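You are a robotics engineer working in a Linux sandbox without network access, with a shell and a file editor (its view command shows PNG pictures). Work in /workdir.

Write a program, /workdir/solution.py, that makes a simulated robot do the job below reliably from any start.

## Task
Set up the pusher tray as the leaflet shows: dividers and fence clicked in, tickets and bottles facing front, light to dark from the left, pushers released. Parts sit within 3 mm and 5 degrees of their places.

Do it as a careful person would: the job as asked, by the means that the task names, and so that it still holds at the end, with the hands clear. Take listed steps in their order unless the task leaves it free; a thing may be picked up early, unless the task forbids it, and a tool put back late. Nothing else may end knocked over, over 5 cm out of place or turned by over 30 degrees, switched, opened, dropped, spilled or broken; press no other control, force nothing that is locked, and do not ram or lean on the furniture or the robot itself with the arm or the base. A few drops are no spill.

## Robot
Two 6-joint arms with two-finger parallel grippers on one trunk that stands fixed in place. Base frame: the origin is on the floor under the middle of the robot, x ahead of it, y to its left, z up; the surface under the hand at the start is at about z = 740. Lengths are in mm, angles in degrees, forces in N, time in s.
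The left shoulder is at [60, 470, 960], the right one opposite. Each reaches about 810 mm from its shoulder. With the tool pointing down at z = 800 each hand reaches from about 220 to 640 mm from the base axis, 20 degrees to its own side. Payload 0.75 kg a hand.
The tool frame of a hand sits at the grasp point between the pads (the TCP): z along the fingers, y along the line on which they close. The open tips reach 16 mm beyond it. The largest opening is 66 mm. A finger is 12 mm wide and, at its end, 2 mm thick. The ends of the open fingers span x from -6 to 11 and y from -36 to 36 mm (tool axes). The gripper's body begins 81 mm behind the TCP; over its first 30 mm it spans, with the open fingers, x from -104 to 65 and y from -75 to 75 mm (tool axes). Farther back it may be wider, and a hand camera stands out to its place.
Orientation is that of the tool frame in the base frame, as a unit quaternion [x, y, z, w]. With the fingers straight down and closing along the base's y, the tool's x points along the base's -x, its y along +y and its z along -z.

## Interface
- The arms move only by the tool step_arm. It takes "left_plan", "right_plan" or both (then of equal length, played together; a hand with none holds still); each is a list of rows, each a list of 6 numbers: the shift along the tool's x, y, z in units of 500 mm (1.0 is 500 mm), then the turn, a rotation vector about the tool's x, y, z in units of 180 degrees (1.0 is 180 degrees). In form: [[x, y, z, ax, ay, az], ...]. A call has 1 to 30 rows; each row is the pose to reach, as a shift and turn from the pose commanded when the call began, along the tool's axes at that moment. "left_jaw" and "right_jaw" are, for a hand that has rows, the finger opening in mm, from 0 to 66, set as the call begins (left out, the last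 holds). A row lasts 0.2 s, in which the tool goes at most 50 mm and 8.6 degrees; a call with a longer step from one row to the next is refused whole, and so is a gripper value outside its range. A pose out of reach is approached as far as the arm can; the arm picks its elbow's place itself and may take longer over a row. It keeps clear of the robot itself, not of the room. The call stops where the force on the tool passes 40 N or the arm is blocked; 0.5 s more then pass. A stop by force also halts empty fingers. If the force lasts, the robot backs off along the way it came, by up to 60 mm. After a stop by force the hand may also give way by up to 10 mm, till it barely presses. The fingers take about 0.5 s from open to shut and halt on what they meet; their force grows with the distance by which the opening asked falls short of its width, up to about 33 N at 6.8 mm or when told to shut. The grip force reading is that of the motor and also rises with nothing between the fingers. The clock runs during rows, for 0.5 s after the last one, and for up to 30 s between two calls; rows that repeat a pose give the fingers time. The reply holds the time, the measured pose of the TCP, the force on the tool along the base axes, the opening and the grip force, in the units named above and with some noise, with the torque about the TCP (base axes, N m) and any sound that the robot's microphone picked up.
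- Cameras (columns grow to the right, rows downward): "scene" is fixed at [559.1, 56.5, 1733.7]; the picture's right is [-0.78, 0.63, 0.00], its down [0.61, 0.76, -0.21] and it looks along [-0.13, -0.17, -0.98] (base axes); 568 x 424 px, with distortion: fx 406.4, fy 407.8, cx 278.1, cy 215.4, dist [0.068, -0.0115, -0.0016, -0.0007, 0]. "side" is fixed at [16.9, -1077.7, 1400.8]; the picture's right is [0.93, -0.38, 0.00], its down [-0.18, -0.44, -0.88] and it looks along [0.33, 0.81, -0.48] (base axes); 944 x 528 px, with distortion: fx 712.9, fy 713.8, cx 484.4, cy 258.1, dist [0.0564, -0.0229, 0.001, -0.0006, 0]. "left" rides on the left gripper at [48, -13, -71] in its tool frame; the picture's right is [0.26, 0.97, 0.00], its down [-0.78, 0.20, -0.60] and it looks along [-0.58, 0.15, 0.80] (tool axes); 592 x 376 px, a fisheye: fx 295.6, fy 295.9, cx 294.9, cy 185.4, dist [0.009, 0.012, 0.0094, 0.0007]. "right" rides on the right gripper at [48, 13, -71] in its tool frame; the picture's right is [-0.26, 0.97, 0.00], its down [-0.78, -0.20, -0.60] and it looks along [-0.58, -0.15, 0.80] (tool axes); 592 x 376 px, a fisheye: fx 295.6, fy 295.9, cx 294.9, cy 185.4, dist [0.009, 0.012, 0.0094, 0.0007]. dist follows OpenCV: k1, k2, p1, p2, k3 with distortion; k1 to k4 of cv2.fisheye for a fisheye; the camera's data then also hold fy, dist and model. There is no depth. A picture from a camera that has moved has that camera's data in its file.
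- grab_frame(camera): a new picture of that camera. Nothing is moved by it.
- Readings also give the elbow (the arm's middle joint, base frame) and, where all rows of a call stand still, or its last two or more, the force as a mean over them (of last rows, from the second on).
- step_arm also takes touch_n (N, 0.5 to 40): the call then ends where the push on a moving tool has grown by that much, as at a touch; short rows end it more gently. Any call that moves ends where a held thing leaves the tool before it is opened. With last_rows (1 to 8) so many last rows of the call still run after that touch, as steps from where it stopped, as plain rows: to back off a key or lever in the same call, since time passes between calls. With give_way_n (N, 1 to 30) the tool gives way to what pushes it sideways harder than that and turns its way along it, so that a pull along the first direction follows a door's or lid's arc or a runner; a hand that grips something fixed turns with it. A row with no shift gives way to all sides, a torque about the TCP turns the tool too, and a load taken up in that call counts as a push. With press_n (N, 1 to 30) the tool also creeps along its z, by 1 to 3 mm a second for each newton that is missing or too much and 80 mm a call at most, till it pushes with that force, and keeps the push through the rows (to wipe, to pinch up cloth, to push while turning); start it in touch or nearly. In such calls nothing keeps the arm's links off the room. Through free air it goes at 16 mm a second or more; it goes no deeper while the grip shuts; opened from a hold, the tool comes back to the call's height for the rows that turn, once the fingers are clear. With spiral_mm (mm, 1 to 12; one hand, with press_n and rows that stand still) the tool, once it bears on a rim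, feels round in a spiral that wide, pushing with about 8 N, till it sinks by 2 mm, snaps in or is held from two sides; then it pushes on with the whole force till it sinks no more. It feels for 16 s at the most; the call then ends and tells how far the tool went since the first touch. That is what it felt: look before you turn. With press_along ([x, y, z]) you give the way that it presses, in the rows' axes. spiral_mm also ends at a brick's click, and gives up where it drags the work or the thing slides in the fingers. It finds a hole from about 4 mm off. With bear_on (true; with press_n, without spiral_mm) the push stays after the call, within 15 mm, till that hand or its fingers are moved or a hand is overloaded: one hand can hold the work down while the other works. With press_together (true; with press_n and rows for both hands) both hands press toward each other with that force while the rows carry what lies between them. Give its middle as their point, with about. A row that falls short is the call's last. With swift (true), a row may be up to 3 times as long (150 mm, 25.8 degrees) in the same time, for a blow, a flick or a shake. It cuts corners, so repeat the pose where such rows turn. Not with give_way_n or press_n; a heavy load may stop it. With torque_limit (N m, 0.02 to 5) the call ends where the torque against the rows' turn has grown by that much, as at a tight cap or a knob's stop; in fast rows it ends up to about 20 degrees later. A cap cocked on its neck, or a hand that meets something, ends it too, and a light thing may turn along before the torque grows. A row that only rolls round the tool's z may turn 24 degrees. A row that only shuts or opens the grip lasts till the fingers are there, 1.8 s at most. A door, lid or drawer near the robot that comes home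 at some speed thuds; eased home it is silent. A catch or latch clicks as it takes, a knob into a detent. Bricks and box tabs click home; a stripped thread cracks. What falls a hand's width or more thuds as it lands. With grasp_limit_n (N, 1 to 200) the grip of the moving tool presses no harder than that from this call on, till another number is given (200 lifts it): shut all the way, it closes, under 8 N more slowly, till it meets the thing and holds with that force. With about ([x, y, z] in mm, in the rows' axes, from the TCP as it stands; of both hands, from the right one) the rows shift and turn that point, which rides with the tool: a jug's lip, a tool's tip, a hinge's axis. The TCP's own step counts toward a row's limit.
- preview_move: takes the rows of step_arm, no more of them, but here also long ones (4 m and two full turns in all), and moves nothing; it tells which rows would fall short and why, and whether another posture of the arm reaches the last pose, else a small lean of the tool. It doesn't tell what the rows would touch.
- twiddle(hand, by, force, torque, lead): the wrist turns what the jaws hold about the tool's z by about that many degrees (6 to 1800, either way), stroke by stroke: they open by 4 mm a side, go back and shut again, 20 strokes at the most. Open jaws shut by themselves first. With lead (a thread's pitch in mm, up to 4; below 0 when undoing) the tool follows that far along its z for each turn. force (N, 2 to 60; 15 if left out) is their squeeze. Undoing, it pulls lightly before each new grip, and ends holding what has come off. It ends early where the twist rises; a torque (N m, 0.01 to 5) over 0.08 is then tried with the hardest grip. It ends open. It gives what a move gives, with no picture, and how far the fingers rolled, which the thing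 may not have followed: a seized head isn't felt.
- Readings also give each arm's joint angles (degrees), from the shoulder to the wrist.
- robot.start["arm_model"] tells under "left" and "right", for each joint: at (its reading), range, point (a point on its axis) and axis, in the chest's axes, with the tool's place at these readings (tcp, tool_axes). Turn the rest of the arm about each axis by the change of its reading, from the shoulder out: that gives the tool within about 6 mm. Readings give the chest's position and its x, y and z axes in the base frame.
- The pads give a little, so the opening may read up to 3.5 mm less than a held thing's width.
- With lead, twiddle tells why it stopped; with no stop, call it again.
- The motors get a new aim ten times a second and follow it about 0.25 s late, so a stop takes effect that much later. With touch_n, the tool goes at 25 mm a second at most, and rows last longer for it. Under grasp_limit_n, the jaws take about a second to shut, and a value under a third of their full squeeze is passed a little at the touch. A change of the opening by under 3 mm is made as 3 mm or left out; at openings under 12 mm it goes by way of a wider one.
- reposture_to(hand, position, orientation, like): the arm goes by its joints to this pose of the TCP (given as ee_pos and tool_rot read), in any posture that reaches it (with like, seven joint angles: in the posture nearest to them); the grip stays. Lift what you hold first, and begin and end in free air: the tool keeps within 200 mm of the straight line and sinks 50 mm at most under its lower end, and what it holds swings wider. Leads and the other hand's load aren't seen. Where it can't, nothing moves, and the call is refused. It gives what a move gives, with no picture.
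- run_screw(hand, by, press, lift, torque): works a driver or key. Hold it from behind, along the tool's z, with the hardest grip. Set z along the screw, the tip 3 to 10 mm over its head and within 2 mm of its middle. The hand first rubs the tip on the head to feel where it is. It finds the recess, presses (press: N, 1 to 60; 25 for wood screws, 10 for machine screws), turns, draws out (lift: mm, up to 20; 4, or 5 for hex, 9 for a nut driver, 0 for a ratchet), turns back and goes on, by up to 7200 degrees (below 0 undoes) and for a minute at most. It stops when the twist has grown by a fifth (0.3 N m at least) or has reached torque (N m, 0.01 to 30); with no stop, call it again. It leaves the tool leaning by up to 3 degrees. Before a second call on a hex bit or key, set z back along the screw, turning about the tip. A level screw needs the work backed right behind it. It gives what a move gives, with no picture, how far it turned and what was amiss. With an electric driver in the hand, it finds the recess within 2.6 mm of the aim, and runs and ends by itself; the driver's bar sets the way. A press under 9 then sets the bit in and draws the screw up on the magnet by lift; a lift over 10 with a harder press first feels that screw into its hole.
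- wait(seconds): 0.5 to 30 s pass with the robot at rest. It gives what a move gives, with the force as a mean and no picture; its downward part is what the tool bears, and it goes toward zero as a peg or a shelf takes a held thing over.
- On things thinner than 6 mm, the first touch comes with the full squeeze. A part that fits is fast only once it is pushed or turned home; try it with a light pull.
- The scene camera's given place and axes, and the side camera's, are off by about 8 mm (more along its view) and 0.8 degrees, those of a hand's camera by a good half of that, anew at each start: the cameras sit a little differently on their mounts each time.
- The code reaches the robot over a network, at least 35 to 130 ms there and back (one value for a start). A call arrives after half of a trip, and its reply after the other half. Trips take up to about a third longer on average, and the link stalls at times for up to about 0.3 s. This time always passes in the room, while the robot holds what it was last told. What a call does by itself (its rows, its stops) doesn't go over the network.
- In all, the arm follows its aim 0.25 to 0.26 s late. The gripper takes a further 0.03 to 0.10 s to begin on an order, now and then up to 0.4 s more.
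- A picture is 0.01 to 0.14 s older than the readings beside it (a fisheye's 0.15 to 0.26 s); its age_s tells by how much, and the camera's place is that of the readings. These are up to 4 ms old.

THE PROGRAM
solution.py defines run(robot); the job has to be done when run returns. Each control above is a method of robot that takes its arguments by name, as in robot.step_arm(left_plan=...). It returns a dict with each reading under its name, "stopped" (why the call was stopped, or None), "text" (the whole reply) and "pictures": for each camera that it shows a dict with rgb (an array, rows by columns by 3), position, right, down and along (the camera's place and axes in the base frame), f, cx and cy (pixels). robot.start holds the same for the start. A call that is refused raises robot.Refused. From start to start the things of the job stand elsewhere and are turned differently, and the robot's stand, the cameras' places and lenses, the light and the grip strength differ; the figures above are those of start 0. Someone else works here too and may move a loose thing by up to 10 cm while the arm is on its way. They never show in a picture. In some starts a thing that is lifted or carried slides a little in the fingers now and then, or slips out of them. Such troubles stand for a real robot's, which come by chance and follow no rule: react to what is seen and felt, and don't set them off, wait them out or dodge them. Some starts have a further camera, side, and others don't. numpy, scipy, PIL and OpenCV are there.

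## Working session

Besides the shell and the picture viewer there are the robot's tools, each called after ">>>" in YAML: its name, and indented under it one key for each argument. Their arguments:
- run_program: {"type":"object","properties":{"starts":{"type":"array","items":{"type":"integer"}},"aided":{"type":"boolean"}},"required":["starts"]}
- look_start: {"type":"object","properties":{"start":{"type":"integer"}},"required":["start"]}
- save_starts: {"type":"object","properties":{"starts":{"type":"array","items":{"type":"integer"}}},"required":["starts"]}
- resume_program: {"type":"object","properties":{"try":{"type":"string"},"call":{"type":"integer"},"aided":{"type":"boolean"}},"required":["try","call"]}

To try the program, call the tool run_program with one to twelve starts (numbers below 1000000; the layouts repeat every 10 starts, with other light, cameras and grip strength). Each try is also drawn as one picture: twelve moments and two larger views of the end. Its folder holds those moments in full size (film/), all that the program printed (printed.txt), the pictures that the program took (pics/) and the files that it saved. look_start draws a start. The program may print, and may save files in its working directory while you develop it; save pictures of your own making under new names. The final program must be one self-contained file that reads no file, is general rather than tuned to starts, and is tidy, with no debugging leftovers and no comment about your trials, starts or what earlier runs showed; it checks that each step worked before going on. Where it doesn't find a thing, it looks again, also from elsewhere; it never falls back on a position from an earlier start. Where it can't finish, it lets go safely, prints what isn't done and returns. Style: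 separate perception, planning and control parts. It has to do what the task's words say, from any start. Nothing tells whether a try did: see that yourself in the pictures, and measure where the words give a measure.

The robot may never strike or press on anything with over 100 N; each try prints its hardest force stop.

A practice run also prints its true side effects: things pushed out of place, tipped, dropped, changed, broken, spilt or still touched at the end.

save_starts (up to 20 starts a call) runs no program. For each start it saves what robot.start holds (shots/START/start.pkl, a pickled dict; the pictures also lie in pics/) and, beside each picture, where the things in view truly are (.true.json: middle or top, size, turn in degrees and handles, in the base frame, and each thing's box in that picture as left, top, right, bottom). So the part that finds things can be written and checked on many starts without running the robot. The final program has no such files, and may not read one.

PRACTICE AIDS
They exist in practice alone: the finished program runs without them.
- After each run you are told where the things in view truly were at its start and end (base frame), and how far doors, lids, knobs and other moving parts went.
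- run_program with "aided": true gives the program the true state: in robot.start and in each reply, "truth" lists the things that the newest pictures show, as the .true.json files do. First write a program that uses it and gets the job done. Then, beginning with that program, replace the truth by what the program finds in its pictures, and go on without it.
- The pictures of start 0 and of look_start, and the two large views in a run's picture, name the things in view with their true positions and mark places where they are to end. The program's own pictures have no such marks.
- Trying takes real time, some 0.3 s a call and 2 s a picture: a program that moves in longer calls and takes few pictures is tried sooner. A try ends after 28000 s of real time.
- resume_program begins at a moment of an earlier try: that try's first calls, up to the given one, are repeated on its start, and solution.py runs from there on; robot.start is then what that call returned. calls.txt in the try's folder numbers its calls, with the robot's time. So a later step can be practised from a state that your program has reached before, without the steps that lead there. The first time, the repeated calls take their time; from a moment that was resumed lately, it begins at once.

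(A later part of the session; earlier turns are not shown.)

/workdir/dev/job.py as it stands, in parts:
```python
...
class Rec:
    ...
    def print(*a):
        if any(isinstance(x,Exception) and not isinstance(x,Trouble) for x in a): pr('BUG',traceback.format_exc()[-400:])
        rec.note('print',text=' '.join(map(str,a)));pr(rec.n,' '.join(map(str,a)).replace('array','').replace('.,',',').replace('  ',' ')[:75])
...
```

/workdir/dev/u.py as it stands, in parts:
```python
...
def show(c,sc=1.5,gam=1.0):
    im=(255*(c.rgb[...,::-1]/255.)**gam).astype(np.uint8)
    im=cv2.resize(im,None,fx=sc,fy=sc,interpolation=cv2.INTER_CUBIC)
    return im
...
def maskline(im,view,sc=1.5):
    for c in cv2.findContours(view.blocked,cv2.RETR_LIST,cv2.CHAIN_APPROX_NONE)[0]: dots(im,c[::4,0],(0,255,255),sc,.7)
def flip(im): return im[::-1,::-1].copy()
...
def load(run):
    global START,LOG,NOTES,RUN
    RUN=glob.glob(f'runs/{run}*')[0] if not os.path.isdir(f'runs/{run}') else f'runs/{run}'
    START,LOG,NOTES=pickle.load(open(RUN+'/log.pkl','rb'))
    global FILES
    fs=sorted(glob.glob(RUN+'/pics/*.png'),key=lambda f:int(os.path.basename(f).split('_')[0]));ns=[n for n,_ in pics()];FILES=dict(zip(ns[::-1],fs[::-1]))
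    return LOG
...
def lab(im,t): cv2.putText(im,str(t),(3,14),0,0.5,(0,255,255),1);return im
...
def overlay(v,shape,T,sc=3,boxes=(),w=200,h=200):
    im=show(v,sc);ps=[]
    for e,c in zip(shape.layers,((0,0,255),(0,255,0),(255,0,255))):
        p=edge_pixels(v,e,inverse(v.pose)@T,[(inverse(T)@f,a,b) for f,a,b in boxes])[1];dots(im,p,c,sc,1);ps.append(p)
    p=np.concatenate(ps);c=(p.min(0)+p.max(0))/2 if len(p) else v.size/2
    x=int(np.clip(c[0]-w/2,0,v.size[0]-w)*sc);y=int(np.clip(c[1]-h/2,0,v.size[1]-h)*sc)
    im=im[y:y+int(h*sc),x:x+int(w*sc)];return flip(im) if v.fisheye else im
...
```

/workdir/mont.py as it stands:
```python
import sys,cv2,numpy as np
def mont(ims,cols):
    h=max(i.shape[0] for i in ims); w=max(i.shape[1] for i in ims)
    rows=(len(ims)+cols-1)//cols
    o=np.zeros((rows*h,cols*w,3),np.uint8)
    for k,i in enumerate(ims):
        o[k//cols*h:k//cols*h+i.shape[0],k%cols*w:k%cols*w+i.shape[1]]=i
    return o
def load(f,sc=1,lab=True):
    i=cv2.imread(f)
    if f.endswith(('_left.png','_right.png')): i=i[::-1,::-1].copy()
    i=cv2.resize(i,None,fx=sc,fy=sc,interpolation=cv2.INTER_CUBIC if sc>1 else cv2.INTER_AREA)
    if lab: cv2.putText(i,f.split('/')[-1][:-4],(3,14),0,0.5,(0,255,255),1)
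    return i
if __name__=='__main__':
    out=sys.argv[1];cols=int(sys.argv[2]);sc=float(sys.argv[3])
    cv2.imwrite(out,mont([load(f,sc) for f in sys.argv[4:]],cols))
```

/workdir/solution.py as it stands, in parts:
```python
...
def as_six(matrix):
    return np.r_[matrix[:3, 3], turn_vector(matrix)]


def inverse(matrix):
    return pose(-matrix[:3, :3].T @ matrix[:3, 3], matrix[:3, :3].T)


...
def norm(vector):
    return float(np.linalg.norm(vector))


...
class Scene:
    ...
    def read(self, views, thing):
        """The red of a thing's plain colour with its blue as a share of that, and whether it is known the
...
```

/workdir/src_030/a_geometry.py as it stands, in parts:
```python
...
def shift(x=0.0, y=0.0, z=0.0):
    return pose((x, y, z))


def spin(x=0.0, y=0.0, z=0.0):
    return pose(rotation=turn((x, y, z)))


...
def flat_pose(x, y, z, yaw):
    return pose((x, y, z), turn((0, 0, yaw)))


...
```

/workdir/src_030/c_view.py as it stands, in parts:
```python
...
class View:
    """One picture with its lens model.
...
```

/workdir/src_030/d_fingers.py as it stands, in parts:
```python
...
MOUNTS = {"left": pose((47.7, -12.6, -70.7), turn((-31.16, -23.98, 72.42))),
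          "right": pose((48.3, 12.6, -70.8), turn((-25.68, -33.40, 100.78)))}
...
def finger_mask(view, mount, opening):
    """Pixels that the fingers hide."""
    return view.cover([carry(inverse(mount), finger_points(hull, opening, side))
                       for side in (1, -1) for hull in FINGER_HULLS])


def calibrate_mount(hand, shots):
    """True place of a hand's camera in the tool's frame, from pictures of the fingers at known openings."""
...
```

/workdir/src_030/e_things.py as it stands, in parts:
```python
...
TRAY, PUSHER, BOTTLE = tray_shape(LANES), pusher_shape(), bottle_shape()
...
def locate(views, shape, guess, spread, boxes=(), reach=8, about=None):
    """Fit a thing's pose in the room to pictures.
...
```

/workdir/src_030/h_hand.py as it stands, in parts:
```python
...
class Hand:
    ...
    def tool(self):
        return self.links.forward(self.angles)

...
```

```bash
cd /workdir; python3 build.py dev; sed -n 154,185p src/e_things.py; grep -n "def bottle_shape" -A28 src/e_things.py; grep -n "GRASP_HEIGHT\s*=" -A3 src/g_plan.py; grep -n "def fit_pose\|def fit\|class Fit" -A75 src/c_view.py | head -130
```

```text
def locate(views, shape, guess, spread, boxes=(), reach=8, about=None):
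    """Fit a thing's pose in the room to pictures.

    `spread` is the doubt of the guess along and about the thing's own axes, or those of the frame `about`.
    """
    pivot = guess if about is None else about
    own = inverse(pivot) @ guess
    boxes = [(inverse(guess) @ frame, low, high) for frame, low, high in boxes]
    parts = [(view, edges, lambda x, placed=inverse(view.pose) @ pivot: placed @ nudge(x) @ own, boxes)
             for view in views for edges in shape.layers]
    reaches = [value for value in (20, 16, 12, 8, 5, 3) if value <= reach] + [2, 2]
    best = first = fit_edges(parts, spread, None, reaches)
    for slide in shape.slides if about is None else ():
        if best.share < 0.93 and (np.abs(first.x + slide) < 4 * np.array(spread))[slide != 0].all():
            fit = fit_edges(parts, spread, first.x + slide, reaches[-5:])
            best = fit if fit.share > best.share + 0.01 else best
    best.pose = pivot @ nudge(best.x) @ own
    return best


def likely_places(views, shape, frame, half, yaws, most, step=3.0, blur=1.8, taken=(), rest=None):
    """The best supported poses of a thing about a frame, with their support, best first.

    Its middle keeps clear of the boxes that are `taken`.
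    """
    rest = shape.rests[0] if rest is None else rest
    sweeps = [sweep(view, shape, rest, frame, half, yaws, step, blur) for view in views]
    xs, ys = sweeps[0][:2]
    support, count = (sum(each[i] for each in sweeps) for i in (2, 3))
    score = support / (count + 0.3 * count.max() / len(views) + 1)
    best, turned = score.max(axis=0), score.argmax(axis=0)
    grid = carry(frame, np.stack(np.meshgrid(xs, ys, [10], indexing="ij"), -1)[:, :, 0])
130:def bottle_shape():
131-    body = (-BOTTLE_HALF[0], -BOTTLE_HALF[1], 0), (BOTTLE_HALF[0], BOTTLE_HALF[1], BOTTLE_SHOULDER)
132-    cap = (-CAP_RADIUS, -CAP_RADIUS, BOTTLE_SHOULDER), (CAP_RADIUS, CAP_RADIUS, CAP_TOP)
133-    layers = [Edges("warm", box_outline(*body, -1), 3.0, [cap]),
134-              Edges("pale", cylinder_outline(CAP_RADIUS, CAP_BOTTOM, CAP_TOP), 3.0)]
135-    return Shape("bottle", layers, [body, cap], 20.0, {0: (4,), 5: (10, 22)},
136-                 falls=[spin(y=90), spin(y=90) @ spin(z=90)],
137-                 whole=[Edges("not blue", box_outline(*body, -1), 3.0, [cap]),
138-                        Edges("pale", cylinder_outline(CAP_RADIUS, CAP_BOTTOM, CAP_TOP), 3.0, [body])])
139-
140-
141-# The leaflet's board leans back on its easel; its x runs up the board from the middle of its lower edge.
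142-BOARD_LEAN = shift(z=4) @ spin(y=-61)
143-BOARD = Shape("leaflet", [Edges("pale", top_outline((0, -210), (300, 210), 0), 12.0)],
144-              [((0, -210, -150), (300, 210, 0))], 25.0, {})
145-TRAY, PUSHER, BOTTLE = tray_shape(LANES), pusher_shape(), bottle_shape()
146-TICKET, RACK = ticket_shape("ticket", [0.0]), ticket_shape("row of tickets", RACK_PLACES)
147-DIVIDER, FENCE = rail_shape("divider", 160.0, 38.0), rail_shape("fence", 158.0, 48.5, 44.5)
148-
149-
150-# ======================================================================================
151-# Perception: finding and measuring things
152-# ======================================================================================
153-
154-def locate(views, shape, guess, spread, boxes=(), reach=8, about=None):
155-    """Fit a thing's pose in the room to pictures.
156-
157-    `spread` is the doubt of the guess along and about the thing's own axes, or those of the frame `about`.
158-    """
34:GRASP_HEIGHT = {DIVIDER: 36.0, FENCE: 45.0, TICKET: 45.0, BOTTLE: 93.0}
35-JAW = {DIVIDER: 16.0, FENCE: 16.0, TICKET: 10.0, BOTTLE: 34.0}
36-WIDE = 66.0
37-OVER_ALL = TABLE + 145      # from here up, the tool clears whatever stands on the table
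246:class Fit:
247-    """Result of an edge fit: parameters, what the picture tells of them, and the share of points found."""
248-
249-    def __init__(self, x, information, found, looked_for):
250-        self.x, self.information, self.found, self.looked_for = x, information, found, looked_for
251-        self.share = found / max(looked_for, 1)
252-
253-
254:def fit_edges(parts, spread, x=None, reaches=(12, 8, 5, 3, 2, 2), least_step=4.0):
255-    """Fit parameters so that edge models lie on the edges in pictures.
256-
257-    A part is (view, edges, place, boxes); place(x) maps the edges' frame to the camera's.
258-    `spread` holds the standard deviations of the parameters about zero, or their covariance.
259-    """
260-    spread = np.asarray(spread, float)
261-    prior = np.linalg.inv(spread) if spread.ndim == 2 else np.diag(spread ** -2.0)
262-    x = np.zeros(len(prior)) if x is None else np.array(x, float)
263-    information, found, looked_for = 0 * prior, 0, 0
264-    for reach in reaches:
265-        matches, looked_for = [], 0
266-        for view, edges, place, boxes in parts:
267-            index, pixels, normals = edge_pixels(view, edges, place(x), boxes)
268-            looked_for += len(index)
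269-            if len(index):
270-                offset, steepness = find_steps(view.images[edges.image], pixels, normals, reach)
271-                good = steepness > least_step
272-                matches.append((view, place, edges.points[index[good]], normals[good],
273-                                (pixels + normals * offset[:, None])[good]))
274-        if sum(len(match[2]) for match in matches) < 6:
275-            return Fit(x, 0 * prior, 0, looked_for)
276-
277-        def misses(values):
278-            return np.concatenate([((view.project(carry(place(values), points)) - targets) * normals).sum(axis=1)
279-                                   for view, place, points, normals, targets in matches])
280-
281-        miss, slopes = jacobian(misses, x)
282-        noise = 0.5 + 0.25 * reach
283-        step = np.zeros(len(x))
284-        for _ in range(4):
285-            weight = 1 / (1 + ((miss + slopes @ step) / (0.2 * reach)) ** 2) ** 2 / noise ** 2
286-            information = slopes.T @ (slopes * weight[:, None])
287-            step = -np.linalg.solve(information + prior, slopes.T @ (miss * weight) + prior @ x)
288-        x = x + step
289-        found = int((np.abs(miss + slopes @ step) < 0.8).sum())
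290-    return Fit(x, information, found, looked_for)
291-
292-
293-def soft_slopes(view, image, blur):
294-    """Direction of the slope of an image at each pixel, faded where the slope is weak or hidden."""
295-    soft = cv2.GaussianBlur(np.atleast_3d(view.images[image])[..., 0], (0, 0), blur)
296-    slopes = np.dstack([cv2.Sobel(soft, cv2.CV_32F, 1, 0), cv2.Sobel(soft, cv2.CV_32F, 0, 1)]) / 8
297-    slopes /= np.linalg.norm(slopes, axis=2, keepdims=True) + 6.0 / blur
298-    slopes[view.blocked > 0] = 0
299-    return slopes
300-
301-
302-def sweep(view, shape, rest, frame, half, yaws, step, blur):
303-    """How well a picture supports a thing at each place of a grid in a frame's x-y plane, for each yaw.
304-
305-    `rest` is its pose over such a place. Gives the grid's coordinates, the summed support and the
306-    number of edge points in view.
307-    """
308-    xs, ys = (np.arange(-int(size / step), int(size / step) + 1) * step for size in half)
309-    pad = int(np.linalg.norm(carry(rest, shape.skin)[:, :2], axis=1).max() / step) + 3
310-    wide = np.stack(np.meshgrid(*(np.arange(-pad, len(v) + pad) * step + v[0] for v in (xs, ys)), indexing="ij"), -1)
311-    to_camera = inverse(view.pose) @ frame
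312-    eye = inverse(to_camera)[:3, 3]
313-    support, count = np.zeros((2, len(yaws), len(xs), len(ys)), np.float32)
314-    for edges in shape.layers:
315-        slopes = soft_slopes(view, edges.image, blur)
316-        rows = Edges(edges.image, edges.listed, shape.coarse).rows.reshape(-1, 5, 3) @ rest[:3, :3].T
317-        rows[:, 0] += rest[:3, 3]
318-        levels = np.round(rows[:, 0, 2])
319-        for level in np.unique(levels):
320-            points = np.dstack([wide, np.full(wide.shape[:2], level)])
321-            pixels = view.project(carry(to_camera, points))
322-            slope = sample(slopes, pixels)
323-            # The image's slope as a direction in the frame, square to the line of sight.
324-            rise = np.stack([((view.project(carry(to_camera, points + axis)) - pixels) * slope).sum(axis=-1)
325-                             for axis in np.eye(3)], axis=-1)
326-            rise = (unit(rise) * np.linalg.norm(slope, axis=-1, keepdims=True)).astype(np.float32)
327-            sight = unit(eye - points).astype(np.float32)
328-            twist, shown = np.cross(sight, rise), view.shows(pixels)
329-            for k, yaw in enumerate(yaws):
```

>>> run_program:
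  starts: [1002,77365,77376,77398]
  aided: true

```text
start 1002: the program ran to its end; ended at 1048 s after 638 calls; force stops 0; side effects: none; picture: runs/032_start1002/film.png
truly, at the start (base frame, mm): pusher tray middle [441.0, -39.0, 749.0], turned -89.0 degrees; ivory price ticket middle [284.0, 122.0, 766.0], turned -88.0 degrees; flat ivory foundation bottle middle [343.0, -189.0, 787.0], turned -115.0 degrees; flat ivory foundation bottle middle [438.0, -403.0, 787.0], turned -74.0 degrees; flat ivory foundation bottle middle [597.0, -312.0, 787.0], turned -103.0 degrees; tan price ticket middle [287.0, 52.0, 766.0], turned -88.0 degrees; flat tan foundation bottle middle [306.0, -275.0, 787.0], turned -59.0 degrees; flat tan foundation bottle middle [402.0, -215.0, 787.0], turned -75.0 degrees; flat tan foundation bottle middle [476.0, -296.0, 787.0], turned -86.0 degrees; cocoa price ticket middle [281.0, 192.0, 766.0], turned -88.0 degrees; flat cocoa foundation bottle middle [281.0, -351.0, 787.0], turned -104.0 degrees; flat cocoa foundation bottle middle [400.0, -312.0, 787.0], turned -92.0 degrees; flat cocoa foundation bottle middle [529.0, -194.0, 787.0], turned -99.0 degrees; lane divider middle [516.0, 264.0, 759.0], turned -77.0 degrees; lane divider middle [560.0, 188.0, 759.0], turned -93.0 degrees; lane divider middle [496.0, 140.0, 759.0], turned -86.0 degrees
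truly, at the end (base frame, mm): pusher tray middle [441.0, -39.0, 749.0], turned -89.0 degrees; ivory price ticket middle [341.0, 12.0, 767.0], turned -89.0 degrees; flat ivory foundation bottle middle [377.0, 12.0, 805.0], turned -89.0 degrees; flat ivory foundation bottle middle [429.0, 13.0, 805.0], turned -89.0 degrees; flat ivory foundation bottle middle [403.0, 12.0, 805.0], turned -89.0 degrees; tan price ticket middle [342.0, -41.0, 767.0], turned -89.0 degrees; flat tan foundation bottle middle [404.0, -41.0, 805.0], turned -89.0 degrees; flat tan foundation bottle middle [378.0, -42.0, 805.0], turned -89.0 degrees; flat tan foundation bottle middle [430.0, -39.0, 805.0], turned -89.0 degrees; cocoa price ticket middle [342.0, -92.0, 767.0], turned -89.0 degrees; flat cocoa foundation bottle middle [431.0, -92.0, 805.0], turned -89.0 degrees; flat cocoa foundation bottle middle [405.0, -93.0, 805.0], turned -89.0 degrees; flat cocoa foundation bottle middle [379.0, -93.0, 805.0], turned -89.0 degrees; lane divider middle [456.0, 39.0, 771.0], turned -89.0 degrees; lane divider middle [457.0, -13.0, 771.0], turned -89.0 degrees; lane divider middle [458.0, -65.0, 771.0], turned -89.0 degrees
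calls 638 cpu 171

start 77365: the program ran to its end; ended at 1273 s after 772 calls; force stops 0; side effects: none; picture: runs/032_start77365/film.png
truly, at the start (base frame, mm): pusher tray middle [406.0, -64.0, 749.0], turned -82.0 degrees; ivory price ticket middle [316.0, 162.0, 766.0], turned -97.0 degrees; flat ivory foundation bottle middle [333.0, -217.0, 787.0], turned -59.0 degrees; flat ivory foundation bottle middle [435.0, -412.0, 787.0], turned -80.0 degrees; flat ivory foundation bottle middle [473.0, -318.0, 787.0], turned -81.0 degrees; tan price ticket middle [308.0, 93.0, 766.0], turned -97.0 degrees; flat tan foundation bottle middle [347.0, -315.0, 787.0], turned -121.0 degrees; flat tan foundation bottle middle [430.0, -217.0, 787.0], turned -91.0 degrees; flat tan foundation bottle middle [494.0, -390.0, 787.0], turned -73.0 degrees; cocoa price ticket middle [324.0, 232.0, 766.0], turned -97.0 degrees; flat cocoa foundation bottle middle [276.0, -282.0, 787.0], turned -82.0 degrees; flat cocoa foundation bottle middle [408.0, -342.0, 787.0], turned -80.0 degrees; flat cocoa foundation bottle middle [484.0, -213.0, 787.0], turned -92.0 degrees; lane divider middle [561.0, 278.0, 759.0], turned -67.0 degrees; lane divider middle [542.0, 199.0, 759.0], turned -91.0 degrees; lane divider middle [540.0, 149.0, 759.0], turned -89.0 degrees
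truly, at the end (base frame, mm): pusher tray middle [406.0, -64.0, 749.0], turned -82.0 degrees; ivory price ticket middle [301.0, -27.0, 767.0], turned -82.0 degrees; flat ivory foundation bottle middle [337.0, -22.0, 805.0], turned -82.0 degrees; flat ivory foundation bottle middle [389.0, -15.0, 805.0], turned -82.0 degrees; flat ivory foundation bottle middle [363.0, -19.0, 805.0], turned -82.0 degrees; tan price ticket middle [308.0, -78.0, 767.0], turned -82.0 degrees; flat tan foundation bottle middle [370.0, -70.0, 805.0], turned -82.0 degrees; flat tan foundation bottle middle [345.0, -73.0, 805.0], turned -82.0 degrees; flat tan foundation bottle middle [396.0, -66.0, 805.0], turned -82.0 degrees; cocoa price ticket middle [316.0, -129.0, 767.0], turned -82.0 degrees; flat cocoa foundation bottle middle [378.0, -122.0, 805.0], turned -82.0 degrees; flat cocoa foundation bottle middle [403.0, -118.0, 805.0], turned -82.0 degrees; flat cocoa foundation bottle middle [352.0, -126.0, 805.0], turned -82.0 degrees; lane divider middle [412.0, 16.0, 771.0], turned -82.0 degrees; lane divider middle [420.0, -36.0, 771.0], turned -82.0 degrees; lane divider middle [427.0, -87.0, 771.0], turned -82.0 degrees
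201 Trouble: the divider does not go in
467 high ivory ticket 9.3
473 high ivory ticket 12.2
calls 772 cpu 163

start 77376: the program ran to its end; ended at 980 s after 601 calls; force stops 0; side effects: none; picture: runs/032_start77376/film.png
truly, at the start (base frame, mm): pusher tray middle [372.0, -61.0, 749.0], turned -99.0 degrees; ivory price ticket middle [258.0, 217.0, 766.0], turned -89.0 degrees; flat ivory foundation bottle middle [343.0, -220.0, 787.0], turned -63.0 degrees; flat ivory foundation bottle middle [423.0, -405.0, 787.0], turned -73.0 degrees; flat ivory foundation bottle middle [574.0, -331.0, 787.0], turned -111.0 degrees; tan price ticket middle [259.0, 147.0, 766.0], turned -89.0 degrees; flat tan foundation bottle middle [277.0, -334.0, 787.0], turned -115.0 degrees; flat tan foundation bottle middle [438.0, -231.0, 787.0], turned -87.0 degrees; flat tan foundation bottle middle [513.0, -381.0, 787.0], turned -121.0 degrees; cocoa price ticket middle [257.0, 287.0, 766.0], turned -89.0 degrees; flat cocoa foundation bottle middle [298.0, -415.0, 787.0], turned -99.0 degrees; flat cocoa foundation bottle middle [357.0, -298.0, 787.0], turned -73.0 degrees; flat cocoa foundation bottle middle [526.0, -232.0, 787.0], turned -129.0 degrees; lane divider middle [594.0, 273.0, 759.0], turned -67.0 degrees; lane divider middle [545.0, 205.0, 759.0], turned -90.0 degrees; lane divider middle [468.0, 149.0, 759.0], turned -87.0 degrees
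truly, at the end (base frame, mm): pusher tray middle [372.0, -61.0, 749.0], turned -99.0 degrees; ivory price ticket middle [282.0, 6.0, 767.0], turned -99.0 degrees; flat ivory foundation bottle middle [318.0, 2.0, 805.0], turned -99.0 degrees; flat ivory foundation bottle middle [369.0, -8.0, 805.0], turned -99.0 degrees; flat ivory foundation bottle middle [343.0, -3.0, 805.0], turned -99.0 degrees; tan price ticket middle [274.0, -45.0, 767.0], turned -99.0 degrees; flat tan foundation bottle middle [336.0, -55.0, 805.0], turned -99.0 degrees; flat tan foundation bottle middle [310.0, -51.0, 805.0], turned -99.0 degrees; flat tan foundation bottle middle [361.0, -61.0, 805.0], turned -99.0 degrees; cocoa price ticket middle [266.0, -96.0, 767.0], turned -99.0 degrees; flat cocoa foundation bottle middle [353.0, -112.0, 805.0], turned -99.0 degrees; flat cocoa foundation bottle middle [302.0, -104.0, 805.0], turned -99.0 degrees; flat cocoa foundation bottle middle [328.0, -108.0, 805.0], turned -99.0 degrees; lane divider middle [400.0, 14.0, 771.0], turned -99.0 degrees; lane divider middle [392.0, -38.0, 771.0], turned -99.0 degrees; lane divider middle [384.0, -89.0, 771.0], turned -98.0 degrees
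calls 601 cpu 166

start 77398: the program ran to its end; ended at 1161 s after 671 calls; force stops 0; side effects: none; picture: runs/032_start77398/film.png
truly, at the start (base frame, mm): pusher tray middle [447.0, -39.0, 749.0], turned -95.0 degrees; ivory price ticket middle [298.0, 194.0, 766.0], turned -83.0 degrees; flat ivory foundation bottle middle [345.0, -237.0, 787.0], turned -97.0 degrees; flat ivory foundation bottle middle [420.0, -399.0, 787.0], turned -93.0 degrees; flat ivory foundation bottle middle [549.0, -327.0, 787.0], turned -87.0 degrees; tan price ticket middle [307.0, 124.0, 766.0], turned -83.0 degrees; flat tan foundation bottle middle [282.0, -222.0, 787.0], turned -90.0 degrees; flat tan foundation bottle middle [405.0, -206.0, 787.0], turned -73.0 degrees; flat tan foundation bottle middle [472.0, -320.0, 787.0], turned -71.0 degrees; cocoa price ticket middle [290.0, 263.0, 766.0], turned -83.0 degrees; flat cocoa foundation bottle middle [302.0, -410.0, 787.0], turned -83.0 degrees; flat cocoa foundation bottle middle [341.0, -318.0, 787.0], turned -68.0 degrees; flat cocoa foundation bottle middle [464.0, -195.0, 787.0], turned -66.0 degrees; lane divider middle [480.0, 287.0, 759.0], turned -86.0 degrees; lane divider middle [537.0, 236.0, 759.0], turned -80.0 degrees; lane divider middle [476.0, 145.0, 759.0], turned -95.0 degrees
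truly, at the end (base frame, mm): pusher tray middle [447.0, -39.0, 749.0], turned -95.0 degrees; ivory price ticket middle [353.0, 22.0, 767.0], turned -95.0 degrees; flat ivory foundation bottle middle [389.0, 17.0, 805.0], turned -95.0 degrees; flat ivory foundation bottle middle [441.0, 14.0, 805.0], turned -95.0 degrees; flat ivory foundation bottle middle [415.0, 17.0, 805.0], turned -95.0 degrees; tan price ticket middle [348.0, -29.0, 767.0], turned -95.0 degrees; flat tan foundation bottle middle [411.0, -36.0, 805.0], turned -95.0 degrees; flat tan foundation bottle middle [385.0, -33.0, 805.0], turned -95.0 degrees; flat tan foundation bottle middle [436.0, -38.0, 805.0], turned -95.0 degrees; cocoa price ticket middle [343.0, -81.0, 767.0], turned -95.0 degrees; flat cocoa foundation bottle middle [432.0, -92.0, 805.0], turned -95.0 degrees; flat cocoa foundation bottle middle [406.0, -88.0, 805.0], turned -95.0 degrees; flat cocoa foundation bottle middle [380.0, -86.0, 805.0], turned -95.0 degrees; lane divider middle [471.0, 37.0, 771.0], turned -95.0 degrees; lane divider middle [466.0, -14.0, 771.0], turned -95.0 degrees; lane divider middle [461.0, -66.0, 771.0], turned -95.0 degrees
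486 Trouble: the right arm was stopped: stopped in row 6 (right hand): the held
502 find cocoa bottle (([ 342, -321, 788.]), 0, 19)
calls 671 cpu 207
```

```bash
cd /workdir; cp v/solution_030.py solution.py; cat > dev/q1.py <<'E'
exec(open('/workdir/dev/u.py').read())
rows=[]
for r in sorted(glob.glob('runs/0[23]*')):
    if not os.path.exists(r+'/log.pkl'): continue
    try: S,L,N=pickle.load(open(r+'/log.pkl','rb'))
    except Exception as e: continue
    by={}
    for n,t,k in N:
        if t=='fit' and k['shape']=='bottle' and k['by'][0]=='look_at_load': by.setdefault(n,[]).append(k)
    pr=[(n,k['text']) for n,t,k in N if t=='print']
    for n,ks in by.items():
        k=max(ks,key=lambda k:k['share']);d=as_six(inverse(k['guess'])@k['pose'])
        nxt=[t for m,t in pr if n<=m<=n+14]
        rows.append((r[5:],n,[round(k['share'],2) for k in ks],k['n'],d,nxt))
sh=np.array([max(x[2]) for x in rows]);print(len(rows),np.percentile(sh,[0.5,1,2,5,10,50]))
for x in rows:
    if max(x[2])<0.62 or abs(x[4][2])>4 or norm(x[4][3:5])>4: print(x[0],x[1],x[2],x[3],x[4].round(0),[t[:40] for t in x[5]][:1])
E
python3 dev/q1.py | cut -c1-150 | head -90
```

```text
975 [0.44 0.46 0.51 0.62 0.7  0.85]
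021_start110 623 [0.55, 0.56] 78 [ 1.  0. -0.  0. -0. -0.] ['Trouble: the right arm fell short']
021_start114 673 [0.38, 0.44] 78 [-1.  1.  2.  2.  1. -1.] []
021_start115 826 [0.43, 0.46] 80 [ 1. -4.  2. -4. -1. -1.] []
026_start5042 544 [0.48, 0.82] 73 [ 1. -0. -6. -0.  0.  0.] []
026_start5047 596 [0.52, 0.89] 74 [ 3.  0. -5.  0. -2.  0.] []
026_start5069 474 [0.6, 0.61] 84 [ 1. -0.  0. -0. -0.  0.] []
027_start120 597 [0.49, 0.54] 84 [-6. -0.  3. -0.  6. -0.] []
027_start120 668 [0.61, 0.61] 94 [ 0.  1. -0.  1.  1. -0.] []
027_start120 689 [0.6, 0.57] 81 [ 1.  0.  0.  0. -0. -0.] []
027_start120 739 [0.54, 0.51] 83 [ 1. -0. -0. -0.  0.  0.] []
027_start120 779 [0.44, 0.45] 85 [-7. -0.  2. -0.  6. -0.] []
027_start122 622 [0.42, 0.51] 84 [ 6.  0.  2.  0. -5. -0.] []
027_start123 917 [0.39, 0.53] 80 [-2.  5.  3.  5.  2. -1.] []
027_start125 755 [0.53, 0.54] 105 [ 1.  0.  2.  0. -0. -0.] []
027_start125 775 [0.58, 0.61] 77 [ 1.  0.  0. -0.  0.  0.] []
027_start126 683 [0.39, 0.42] 79 [-1.  5.  1.  4.  2. -2.] []
027_start126 855 [0.43, 0.57] 54 [ 1. -1. -1. -1. -0. -0.] []
027_start127 637 [0.48, 0.52] 77 [-1.  0. -0.  0.  1.  0.] []
027_start129 742 [0.51, 0.5] 87 [ 0. -0. -1. -0. -1. -0.] []
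027_start5058 654 [0.11, 0.17] 76 [ 1. -2.  2. -2. -1.  1.] ['Trouble: the ivory bottle is not where i']
027_start5058 712 [0.54, 0.58] 85 [ 8.  0.  2.  0. -6.  0.] []
027_start5058 812 [0.46, 0.44] 84 [-0. -0.  1. -0. -0.  0.] []
028_start121 710 [0.42, 0.45] 83 [-7.  0.  2.  0.  7.  0.] []
028_start121 760 [0.48, 0.51] 43 [ 0. -1.  2. -1. -0. -0.] []
028_start124 660 [0.61, 0.61] 92 [ 1.  0.  0.  0.  0. -0.] []
028_start124 679 [0.6, 0.56] 105 [ 1.  0.  1.  0. -0.  0.] []
028_start126 617 [0.45, 0.47] 87 [-1. -0.  1.  0.  2.  0.] []
028_start126 706 [0.13, 0.42] 90 [-5. -1. -1. -2.  4. -2.] []
028_start126 731 [0.48, 0.46] 83 [-1.  1.  0.  0.  1. -0.] []
028_start126 733 [0.46, 0.45] 84 [-1.  1.  1.  0.  1. -1.] []
028_start129 535 [0.49, 0.51] 83 [-1.  0.  1.  0.  1. -1.] []
028_start129 537 [0.51, 0.5] 81 [ 0.  1.  1.  0. -0. -1.] []
028_start129 799 [0.56, 0.53] 90 [ 0.  0.  0.  0. -0. -0.] []
028_start129 908 [0.5, 0.5] 74 [-0.  1. -0.  0. -0.  0.] []
028_start131 774 [0.59, 0.58] 87 [ 0.  1. -1.  0. -0. -0.] []
028_start131 820 [0.6, 0.6] 88 [ 2.  0. -1.  1. -0. -1.] []
028_start131 964 [0.61, 0.58] 83 [-1. -0. -0.  0. -1. -0.] []
028_start133 641 [0.47, 0.48] 103 [ 2. -0. -0. -0. -2. -0.] []
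028_start133 800 [0.55, 0.55] 77 [-0.  1.  0. -0.  0. -0.] []
028_start138 644 [0.42, 0.42] 105 [ 1.  3. -1.  1. -1.  0.] []
028_start5058 723 [0.59, 0.59] 74 [-0.  0.  0.  0.  0. -0.] []
028_start5058 813 [0.34, 0.44] 85 [ 7. -0.  3.  0. -6. -0.] []
029_start143 539 [0.29, 0.8] 80 [ 15.   1.   2.   1. -10.   1.] ['Trouble: the tray is not where it was']
029_start143 786 [0.44, 0.81] 73 [-7. -2.  1. -2.  5.  2.] []
029_start143 822 [0.57, 0.61] 89 [-1. -0. -1.  0.  1. -1.] ['Trouble: the right hand is held back']
029_start143 879 [0.34, 0.8] 59 [-8. -1.  1. -0.  6.  1.] []
029_start146 535 [0.6, 0.59] 80 [-2. -0. -0. -0.  1.  1.] ['high tan bottle 2 31.5']
029_start146 541 [0.51, 0.53] 80 [-2. -1.  0. -0.  2.  1.] ['high tan bottle 2 31.6']
029_start146 547 [0.55, 0.56] 80 [-2. -1.  0. -0.  2.  1.] ['high tan bottle 2 31.5']
029_start146 553 [0.48, 0.48] 81 [-3. -0.  1. -0.  2.  1.] ['high tan bottle 2 32.1']
029_start146 559 [0.34, 0.55] 80 [-2. -1.  0. -0.  2.  1.] ['high tan bottle 2 31.6']
029_start146 565 [0.49, 0.51] 80 [-3. -0.  0. -0.  2.  0.] ['high tan bottle 2 31.3']
029_start146 573 [0.53, 0.53] 80 [-3. -0.  0. -0.  2.  1.] []
```

```bash
cd /workdir; cat runs/031_start77376/pics/003_left.json | head -c 900; echo; grep -n "class View" -A32 src/c_view.py; grep -n "MOUNTS" -B1 -A6 src/d_fingers.py | head -40; grep -n "CAP_TOP\b" src/e_things.py | head -2; grep -n "def calibrate_mount" -A22 src/d_fingers.py
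```

```text
{"position": [366.1, 314.7, 1115.9], "right": [-0.1329, 0.9682, -0.2121], "down": [-0.1067, 0.1988, 0.9742], "along": [0.9854, 0.1521, 0.0769], "f": 295.6, "cx": 294.9, "cy": 185.4, "fy": 295.9, "dist": [0.009, 0.012, 0.0094, 0.0007], "model": "fisheye", "age_s": 0.19}
10:class View:
11-    """One picture with its lens model.
12-
13-    `blocked` marks the pixels that the fingers and their load hide, and `balance` holds the gains
14-    of red, green and blue that take out the camera's colour cast and exposure.
15-    """
16-
17-    def __init__(self, picture, balance=(1.0, 1.0, 1.0)):
18-        self.rgb = np.ascontiguousarray(picture["rgb"][..., :3], np.uint8)
19-        self.size = np.array(self.rgb.shape[1::-1])
20-        self.focal = np.array([picture["f"], picture.get("fy", picture["f"])])
21-        self.centre = np.array([picture["cx"], picture["cy"]])
22-        self.dist = np.r_[picture.get("dist", []), np.zeros(5)][:5]
23-        self.fisheye = picture.get("model") == "fisheye"
24-        left, _, right = np.linalg.svd(np.c_[picture["right"], picture["down"], picture["along"]])
25-        self.stated = pose(picture["position"], left @ right)
26-        self.pose = self.stated
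27-        self.blocked = np.zeros(self.rgb.shape[:2], np.uint8)
28-        self.smooth = cv2.GaussianBlur(self.rgb.astype(np.float32), (0, 0), 0.7)
29-        self.balance = np.array(balance, np.float32)
30-        grey, tint = self.smooth.mean(axis=2), self.balance / self.balance.mean()
31-        gain = np.float32(max(200 / (np.percentile(grey, 97) + 1), 1))      # for dark pictures
32-        red, green, blue = gain * np.minimum(self.smooth * tint, 255 * tint.min()).transpose(2, 0, 1)
33-        pale = gain * self.smooth[..., 0]
34-        self.images = {"grey": gain * grey, "pale": pale, "warm": red - blue,
35-                       "red": np.maximum(red - 2 * green + blue, 15),
36-                       "warm or pale": np.dstack([red - blue, 0.4 * pale]),
37-                       "not blue": 40 * np.tanh((1.07 * red - blue) / (0.14 * red + 6))}
38-
39-    def colours(self, pixels):
40-        """The balanced colours of those pixels that show; a channel at its limit is taken to lie beyond it."""
41-        values = sample(self.smooth, pixels)[self.shows(pixels)]
42-        return np.where(values < 251, values * self.balance, 285 * self.balance.mean())
12-# The hand cameras on their mounts, in the tool's frame, before calibration.
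13:MOUNTS = {"left": pose((47.7, -12.6, -70.7), turn((-31.16, -23.98, 72.42))),
14-          "right": pose((48.3, 12.6, -70.8), turn((-25.68, -33.40, 100.78)))}
15-
16-
17-def finger_points(points, opening, side):
18-    return (np.array(points, float) + (0, opening / 2, 0)) * (1, side, 1)
19-
--
39-    def place(x):
40:        return inverse(MOUNTS[hand] @ nudge(x))
41-
42-    for view, _ in shots:
43-        view.images["shade"] = np.minimum(view.images["grey"], 160)
44-    parts = [(view, finger_edges(opening), place, ()) for view, opening in shots]
45-    fit = fit_edges(parts, (3, 3, 6, 0.35, 0.35, 0.35), reaches=(40, 30, 20, 12, 6, 3, 2, 2), least_step=8)
46:    return MOUNTS[hand] @ nudge(fit.x), fit.share
127:CAP_RADIUS, CAP_BOTTOM, CAP_TOP = 10.8, 63.0, 92.5
132:    cap = (-CAP_RADIUS, -CAP_RADIUS, BOTTLE_SHOULDER), (CAP_RADIUS, CAP_RADIUS, CAP_TOP)
37:def calibrate_mount(hand, shots):
38-    """True place of a hand's camera in the tool's frame, from pictures of the fingers at known openings."""
39-    def place(x):
40-        return inverse(MOUNTS[hand] @ nudge(x))
41-
42-    for view, _ in shots:
43-        view.images["shade"] = np.minimum(view.images["grey"], 160)
44-    parts = [(view, finger_edges(opening), place, ()) for view, opening in shots]
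45-    fit = fit_edges(parts, (3, 3, 6, 0.35, 0.35, 0.35), reaches=(40, 30, 20, 12, 6, 3, 2, 2), least_step=8)
46-    return MOUNTS[hand] @ nudge(fit.x), fit.share
```

```bash
cd /workdir; cat > dev/q2.py <<'E'
exec(open('/workdir/dev/u.py').read())
PAD=shift(2.7,0,8)
class Fin:
    def __init__(s,run):
        d='runs/'+run;calls=[l.split() for l in open(d+'/calls.txt')]
        s.g=[int(c[0]) for c in calls if c[3]=='grab_frame']
        ps=sorted((p for p in glob.glob(d+'/pics/*.png') if not p.split('/')[-1].startswith('000')),key=lambda p:int(p.split('/')[-1].split('_')[0]))
        s.f=dict(zip(s.g,ps));s.mount={}
        for h in('left','right'):
            ns=[n for n in s.g if s.f[n].endswith(h+'.png')][:2]
            s.mount[h]=calibrate_mount(h,[(s.raw(n),o) for n,o in zip(ns,(66,30))])[0]
    def raw(s,n): return View(dict(json.load(open(s.f[n][:-3]+'json')),rgb=cv2.imread(s.f[n])[...,::-1]))
    def view(s,n,opening=20.):
        v=s.raw(n);h=s.f[n].split('_')[-1][:-4];v.tool=v.stated@inverse(MOUNTS[h]);v.pose=v.tool@s.mount[h];v.blocked=finger_mask(v,s.mount[h],opening);v.n=n;return v
def nominal(v,yaw): return flat_pose(*(v.tool[:3,3]-(0,0,93)),yaw)
def wide(v,T):
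    out=[]
    for tilt in range(-30,31,10):
        for dz in (0,-4,-8,-12):
            P=v.tool@PAD;G=P@spin(y=tilt)@inverse(P)@T@shift(z=dz)
            f=locate([v],BOTTLE,G,(3,.6,3,2,6,3),(),8,P);out.append((f.share,f))
    return max(out,key=lambda e:e[0])[1]
if __name__=='__main__':
    ims=[]
    for run,yaw,ns in (('030_start1002',1,(525,599,644)),('031_start77365',8,(554,703,709)),('031_start77376',-9,(444,455,473)),('031_start77398',-5,(608,619,625))):
        F=Fin(run);print(run,[n for n in F.g if ns[0]-60<n<ns[-1]+5])
        for n in ns:
            n=min(F.g,key=lambda m:abs(m-n));v=F.view(n);T=nominal(v,yaw);f=wide(v,T)
            old=[locate([v],BOTTLE,T,(2*s,.4,2*s,.4,1.5*s**1.5,2.*s),(),r,v.tool@PAD).share for s,r in((1,8),(3,20))]
            print(n,np.round(old,2),'%.2f/%d'%(f.share,f.looked_for),'pad in bottle',(inverse(f.pose)@v.tool@PAD)[:3,3].round(1),'nominal',(inverse(T)@v.tool@PAD)[:3,3].round(1),'turn',as_six(inverse(T)@f.pose)[3:].round(1))
            ims+=[lab(overlay(v,BOTTLE,T,1.5),n),overlay(v,BOTTLE,f.pose,1.5)]
    cv2.imwrite('v/a.png',mont(ims,6))
E
python3 dev/q2.py
```

```text
030_start1002 [473, 475, 486, 488, 491, 499, 501, 512, 514, 517, 525, 527, 536, 545, 554, 563, 572, 581, 590, 599, 610, 618, 622, 624, 626, 628, 630, 633, 636, 644, 646]
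525 [0.27 0.41] 0.84/68 pad in bottle [ 1.4  0.2 98.4] nominal [ 1.8  0.3 84.8] turn [-1.  -1.6  1.2]
599 [0.33 0.4 ] 0.85/66 pad in bottle [ 1.7  0.1 97.9] nominal [ 1.8  0.2 84.8] turn [-1.2 -0.2  2.3]
644 [0.89 0.87] 0.92/75 pad in bottle [ 0.2  0.1 83.5] nominal [ 1.1  0.1 84.6] turn [ 0.4 -0.4 -0. ]
031_start77365 [500, 502, 513, 515, 518, 526, 528, 539, 541, 544, 552, 554, 565, 567, 570, 581, 583, 585, 587, 590, 592, 594, 596, 598, 600, 602, 604, 607, 615, 617, 628, 630, 633, 641, 643, 652, 661, 670, 679, 688, 697, 703, 709]
554 [0.2 0.3] 0.44/82 pad in bottle [-1.1 -0.6 85.3] nominal [ 0.3 -1.  84.6] turn [  3.3 -29.7   5.4]
703 [0.07 0.09] 0.24/37 pad in bottle [-2.6 -1.2 84.4] nominal [-2.2 -1.1 84.9] turn [  3.4 -29.1   3. ]
709 [0.06 0.13] 0.35/31 pad in bottle [-3.1 -1.2 89.4] nominal [-2.2 -1.2 84.9] turn [  3.6 -30.5   3.3]
031_start77376 [389, 391, 394, 400, 405, 414, 417, 420, 427, 429, 440, 442, 445, 453, 455, 464, 473]
445 [0.17 0.23] 0.27/92 pad in bottle [-2.8 -1.6 92.2] nominal [-2.1 -1.1 84.9] turn [0.4 0.4 0.3]
455 [0.26 0.39] 0.89/92 pad in bottle [-2.9  0.1 99.1] nominal [-2.1 -0.4 84.8] turn [-2.1 -4.1  3.4]
473 [0.06 0.06] 0.80/88 pad in bottle [-1.7 -0.1 99.7] nominal [-2.2 -0.4 84.8] turn [ -1.6 -13.2   3.1]
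031_start77398 [550, 552, 563, 565, 568, 576, 578, 589, 592, 594, 597, 605, 607, 613, 619, 625, 629]
607 [0.73 0.77] 0.79/82 pad in bottle [-2.2  0.  82.8] nominal [-1.9 -0.  84.8] turn [-0.5 -1.4 -1.4]
619 [0.2  0.77] 0.84/19 pad in bottle [-4.2  0.2 89.1] nominal [-3.1 -0.1 85.1] turn [ -0.7 -30.4   0.4]
625 [0.14 0.58] 0.86/22 pad in bottle [-3.1 -0.1 86. ] nominal [-4.  -0.1 85.6] turn [ -0.9 -20.3   0.5]
```

View /workdir/v/a.png

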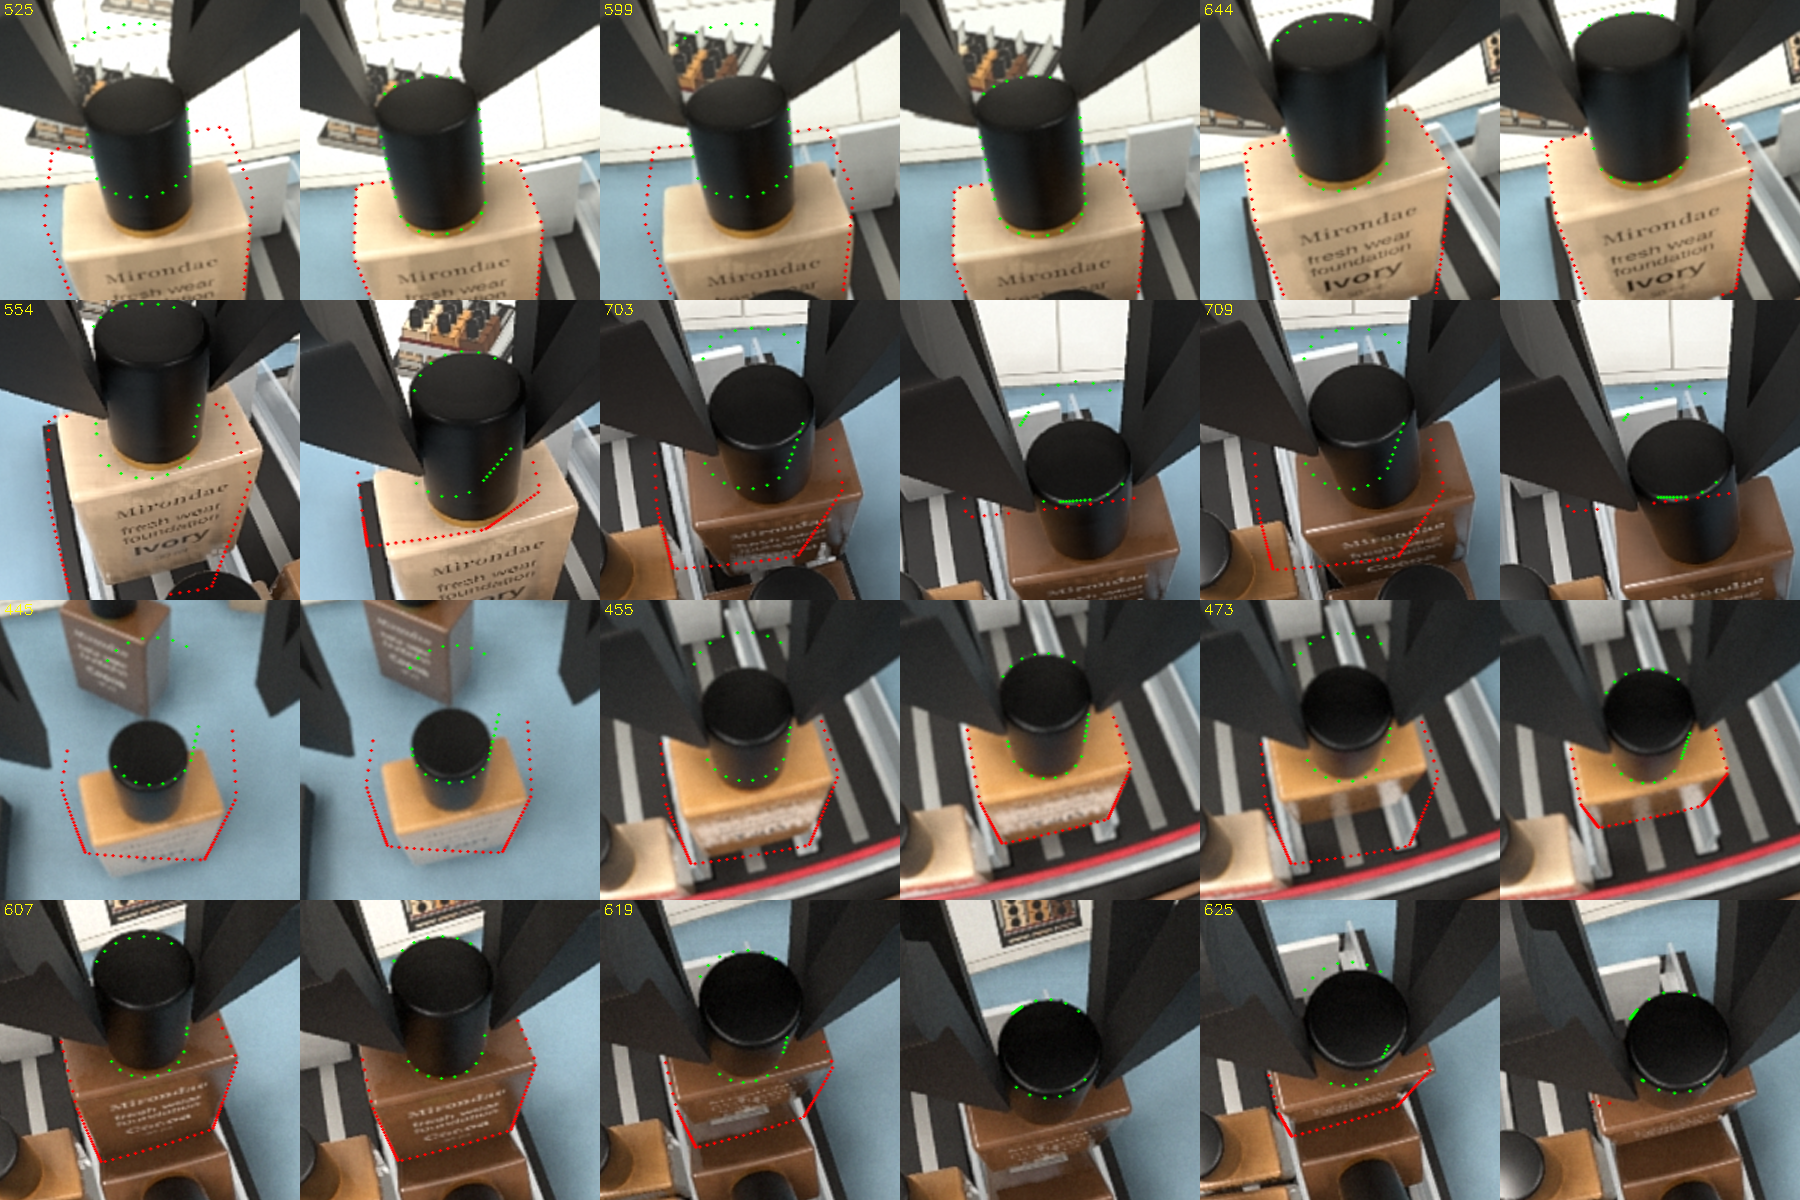

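```bash
cd /workdir; cat > dev/q3.py <<'E'
__name__='x'
exec(open('/workdir/dev/q2.py').read())
load('032_start77365');j=job('survey')
for h in j.hands: print(h.side,as_six(inverse(MOUNTS[h.side])@h.mount))
print([(n,d['opening']) for n,name,k,d in LOG[:14] if name=='grab_frame'])
ims=[]
for run in ('031_start77365','032_start77365'):
    F=Fin(run)
    for h in ('left','right'):
        ns=[n for n in F.g if F.f[n].endswith(h+'.png')][:2]
        for ops in ((66,30),(65.5,30.5),(66,29)):
            m,s=calibrate_mount(h,[(F.raw(n),o) for n,o in zip(ns,ops)]);print(run,h,ns,ops,as_six(inverse(MOUNTS[h])@m),round(s,2))
F=Fin('031_start77365')
for n in (10,12,554,641,643,652):
    n=min(F.g,key=lambda m:abs(m-n));v=F.view(n,{9:66,10:66,11:30,12:30}.get(n,20));im=show(v,1);maskline(im,v,1);ims.append(lab(flip(im),n))
cv2.imwrite('v/a.png',mont(ims,3))
E
python3 dev/q3.py
```

```text
left [-6.72 -2.67 -0.2   0.15 -0.28  0.29]
right [ 2.28 -0.56  4.86 -0.09  0.65  0.23]Traceback (most recent call last):
  File "/workdir/dev/q3.py", line 5, in <module>
    print([(n,d['opening']) for n,name,k,d in LOG[:14] if name=='grab_frame'])
              ~^^^^^^^^^^^
KeyError: 'opening'
```

View /workdir/v/a.png

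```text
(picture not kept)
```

```bash
cd /workdir; sed -i "s/if name=='grab_frame'\])/if 'opening' in d])/" dev/q3.py; python3 dev/q3.py
```

```text
left [-6.72 -2.67 -0.2   0.15 -0.28  0.29]
right [ 2.28 -0.56  4.86 -0.09  0.65  0.23]
[(3, 65.9), (5, 29.9), (9, 65.9), (11, 29.9)]
031_start77365 left [3, 5] (66, 30) [-6.68 -2.65 -0.39  0.15 -0.32  0.29] 0.99
031_start77365 left [3, 5] (65.5, 30.5) [-7.49 -3.16  0.93  0.08  0.14  0.09] 0.77
031_start77365 left [3, 5] (66, 29) [-6.87 -2.7  -0.4   0.07 -0.22  0.29] 0.66
031_start77365 right [9, 11] (66, 30) [ 2.28 -0.52  4.68 -0.08  0.66  0.23] 1.0
031_start77365 right [9, 11] (65.5, 30.5) [ 3.22 -0.99  5.66 -0.14  0.11  0.39] 0.74
031_start77365 right [9, 11] (66, 29) [ 2.44 -0.42  4.46 -0.12  0.55  0.2 ] 0.69
032_start77365 left [3, 5] (66, 30) [-6.66 -2.66 -0.37  0.15 -0.32  0.29] 1.0
032_start77365 left [3, 5] (65.5, 30.5) [-7.5  -3.16  0.93  0.08  0.14  0.08] 0.77
032_start77365 left [3, 5] (66, 29) [-6.88 -2.71 -0.39  0.06 -0.22  0.29] 0.66
032_start77365 right [9, 11] (66, 30) [ 2.29 -0.52  4.69 -0.08  0.65  0.23] 1.0
032_start77365 right [9, 11] (65.5, 30.5) [ 3.24 -1.    5.66 -0.15  0.1   0.4 ] 0.74
032_start77365 right [9, 11] (66, 29) [ 2.45 -0.41  4.47 -0.12  0.55  0.2 ] 0.69
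```

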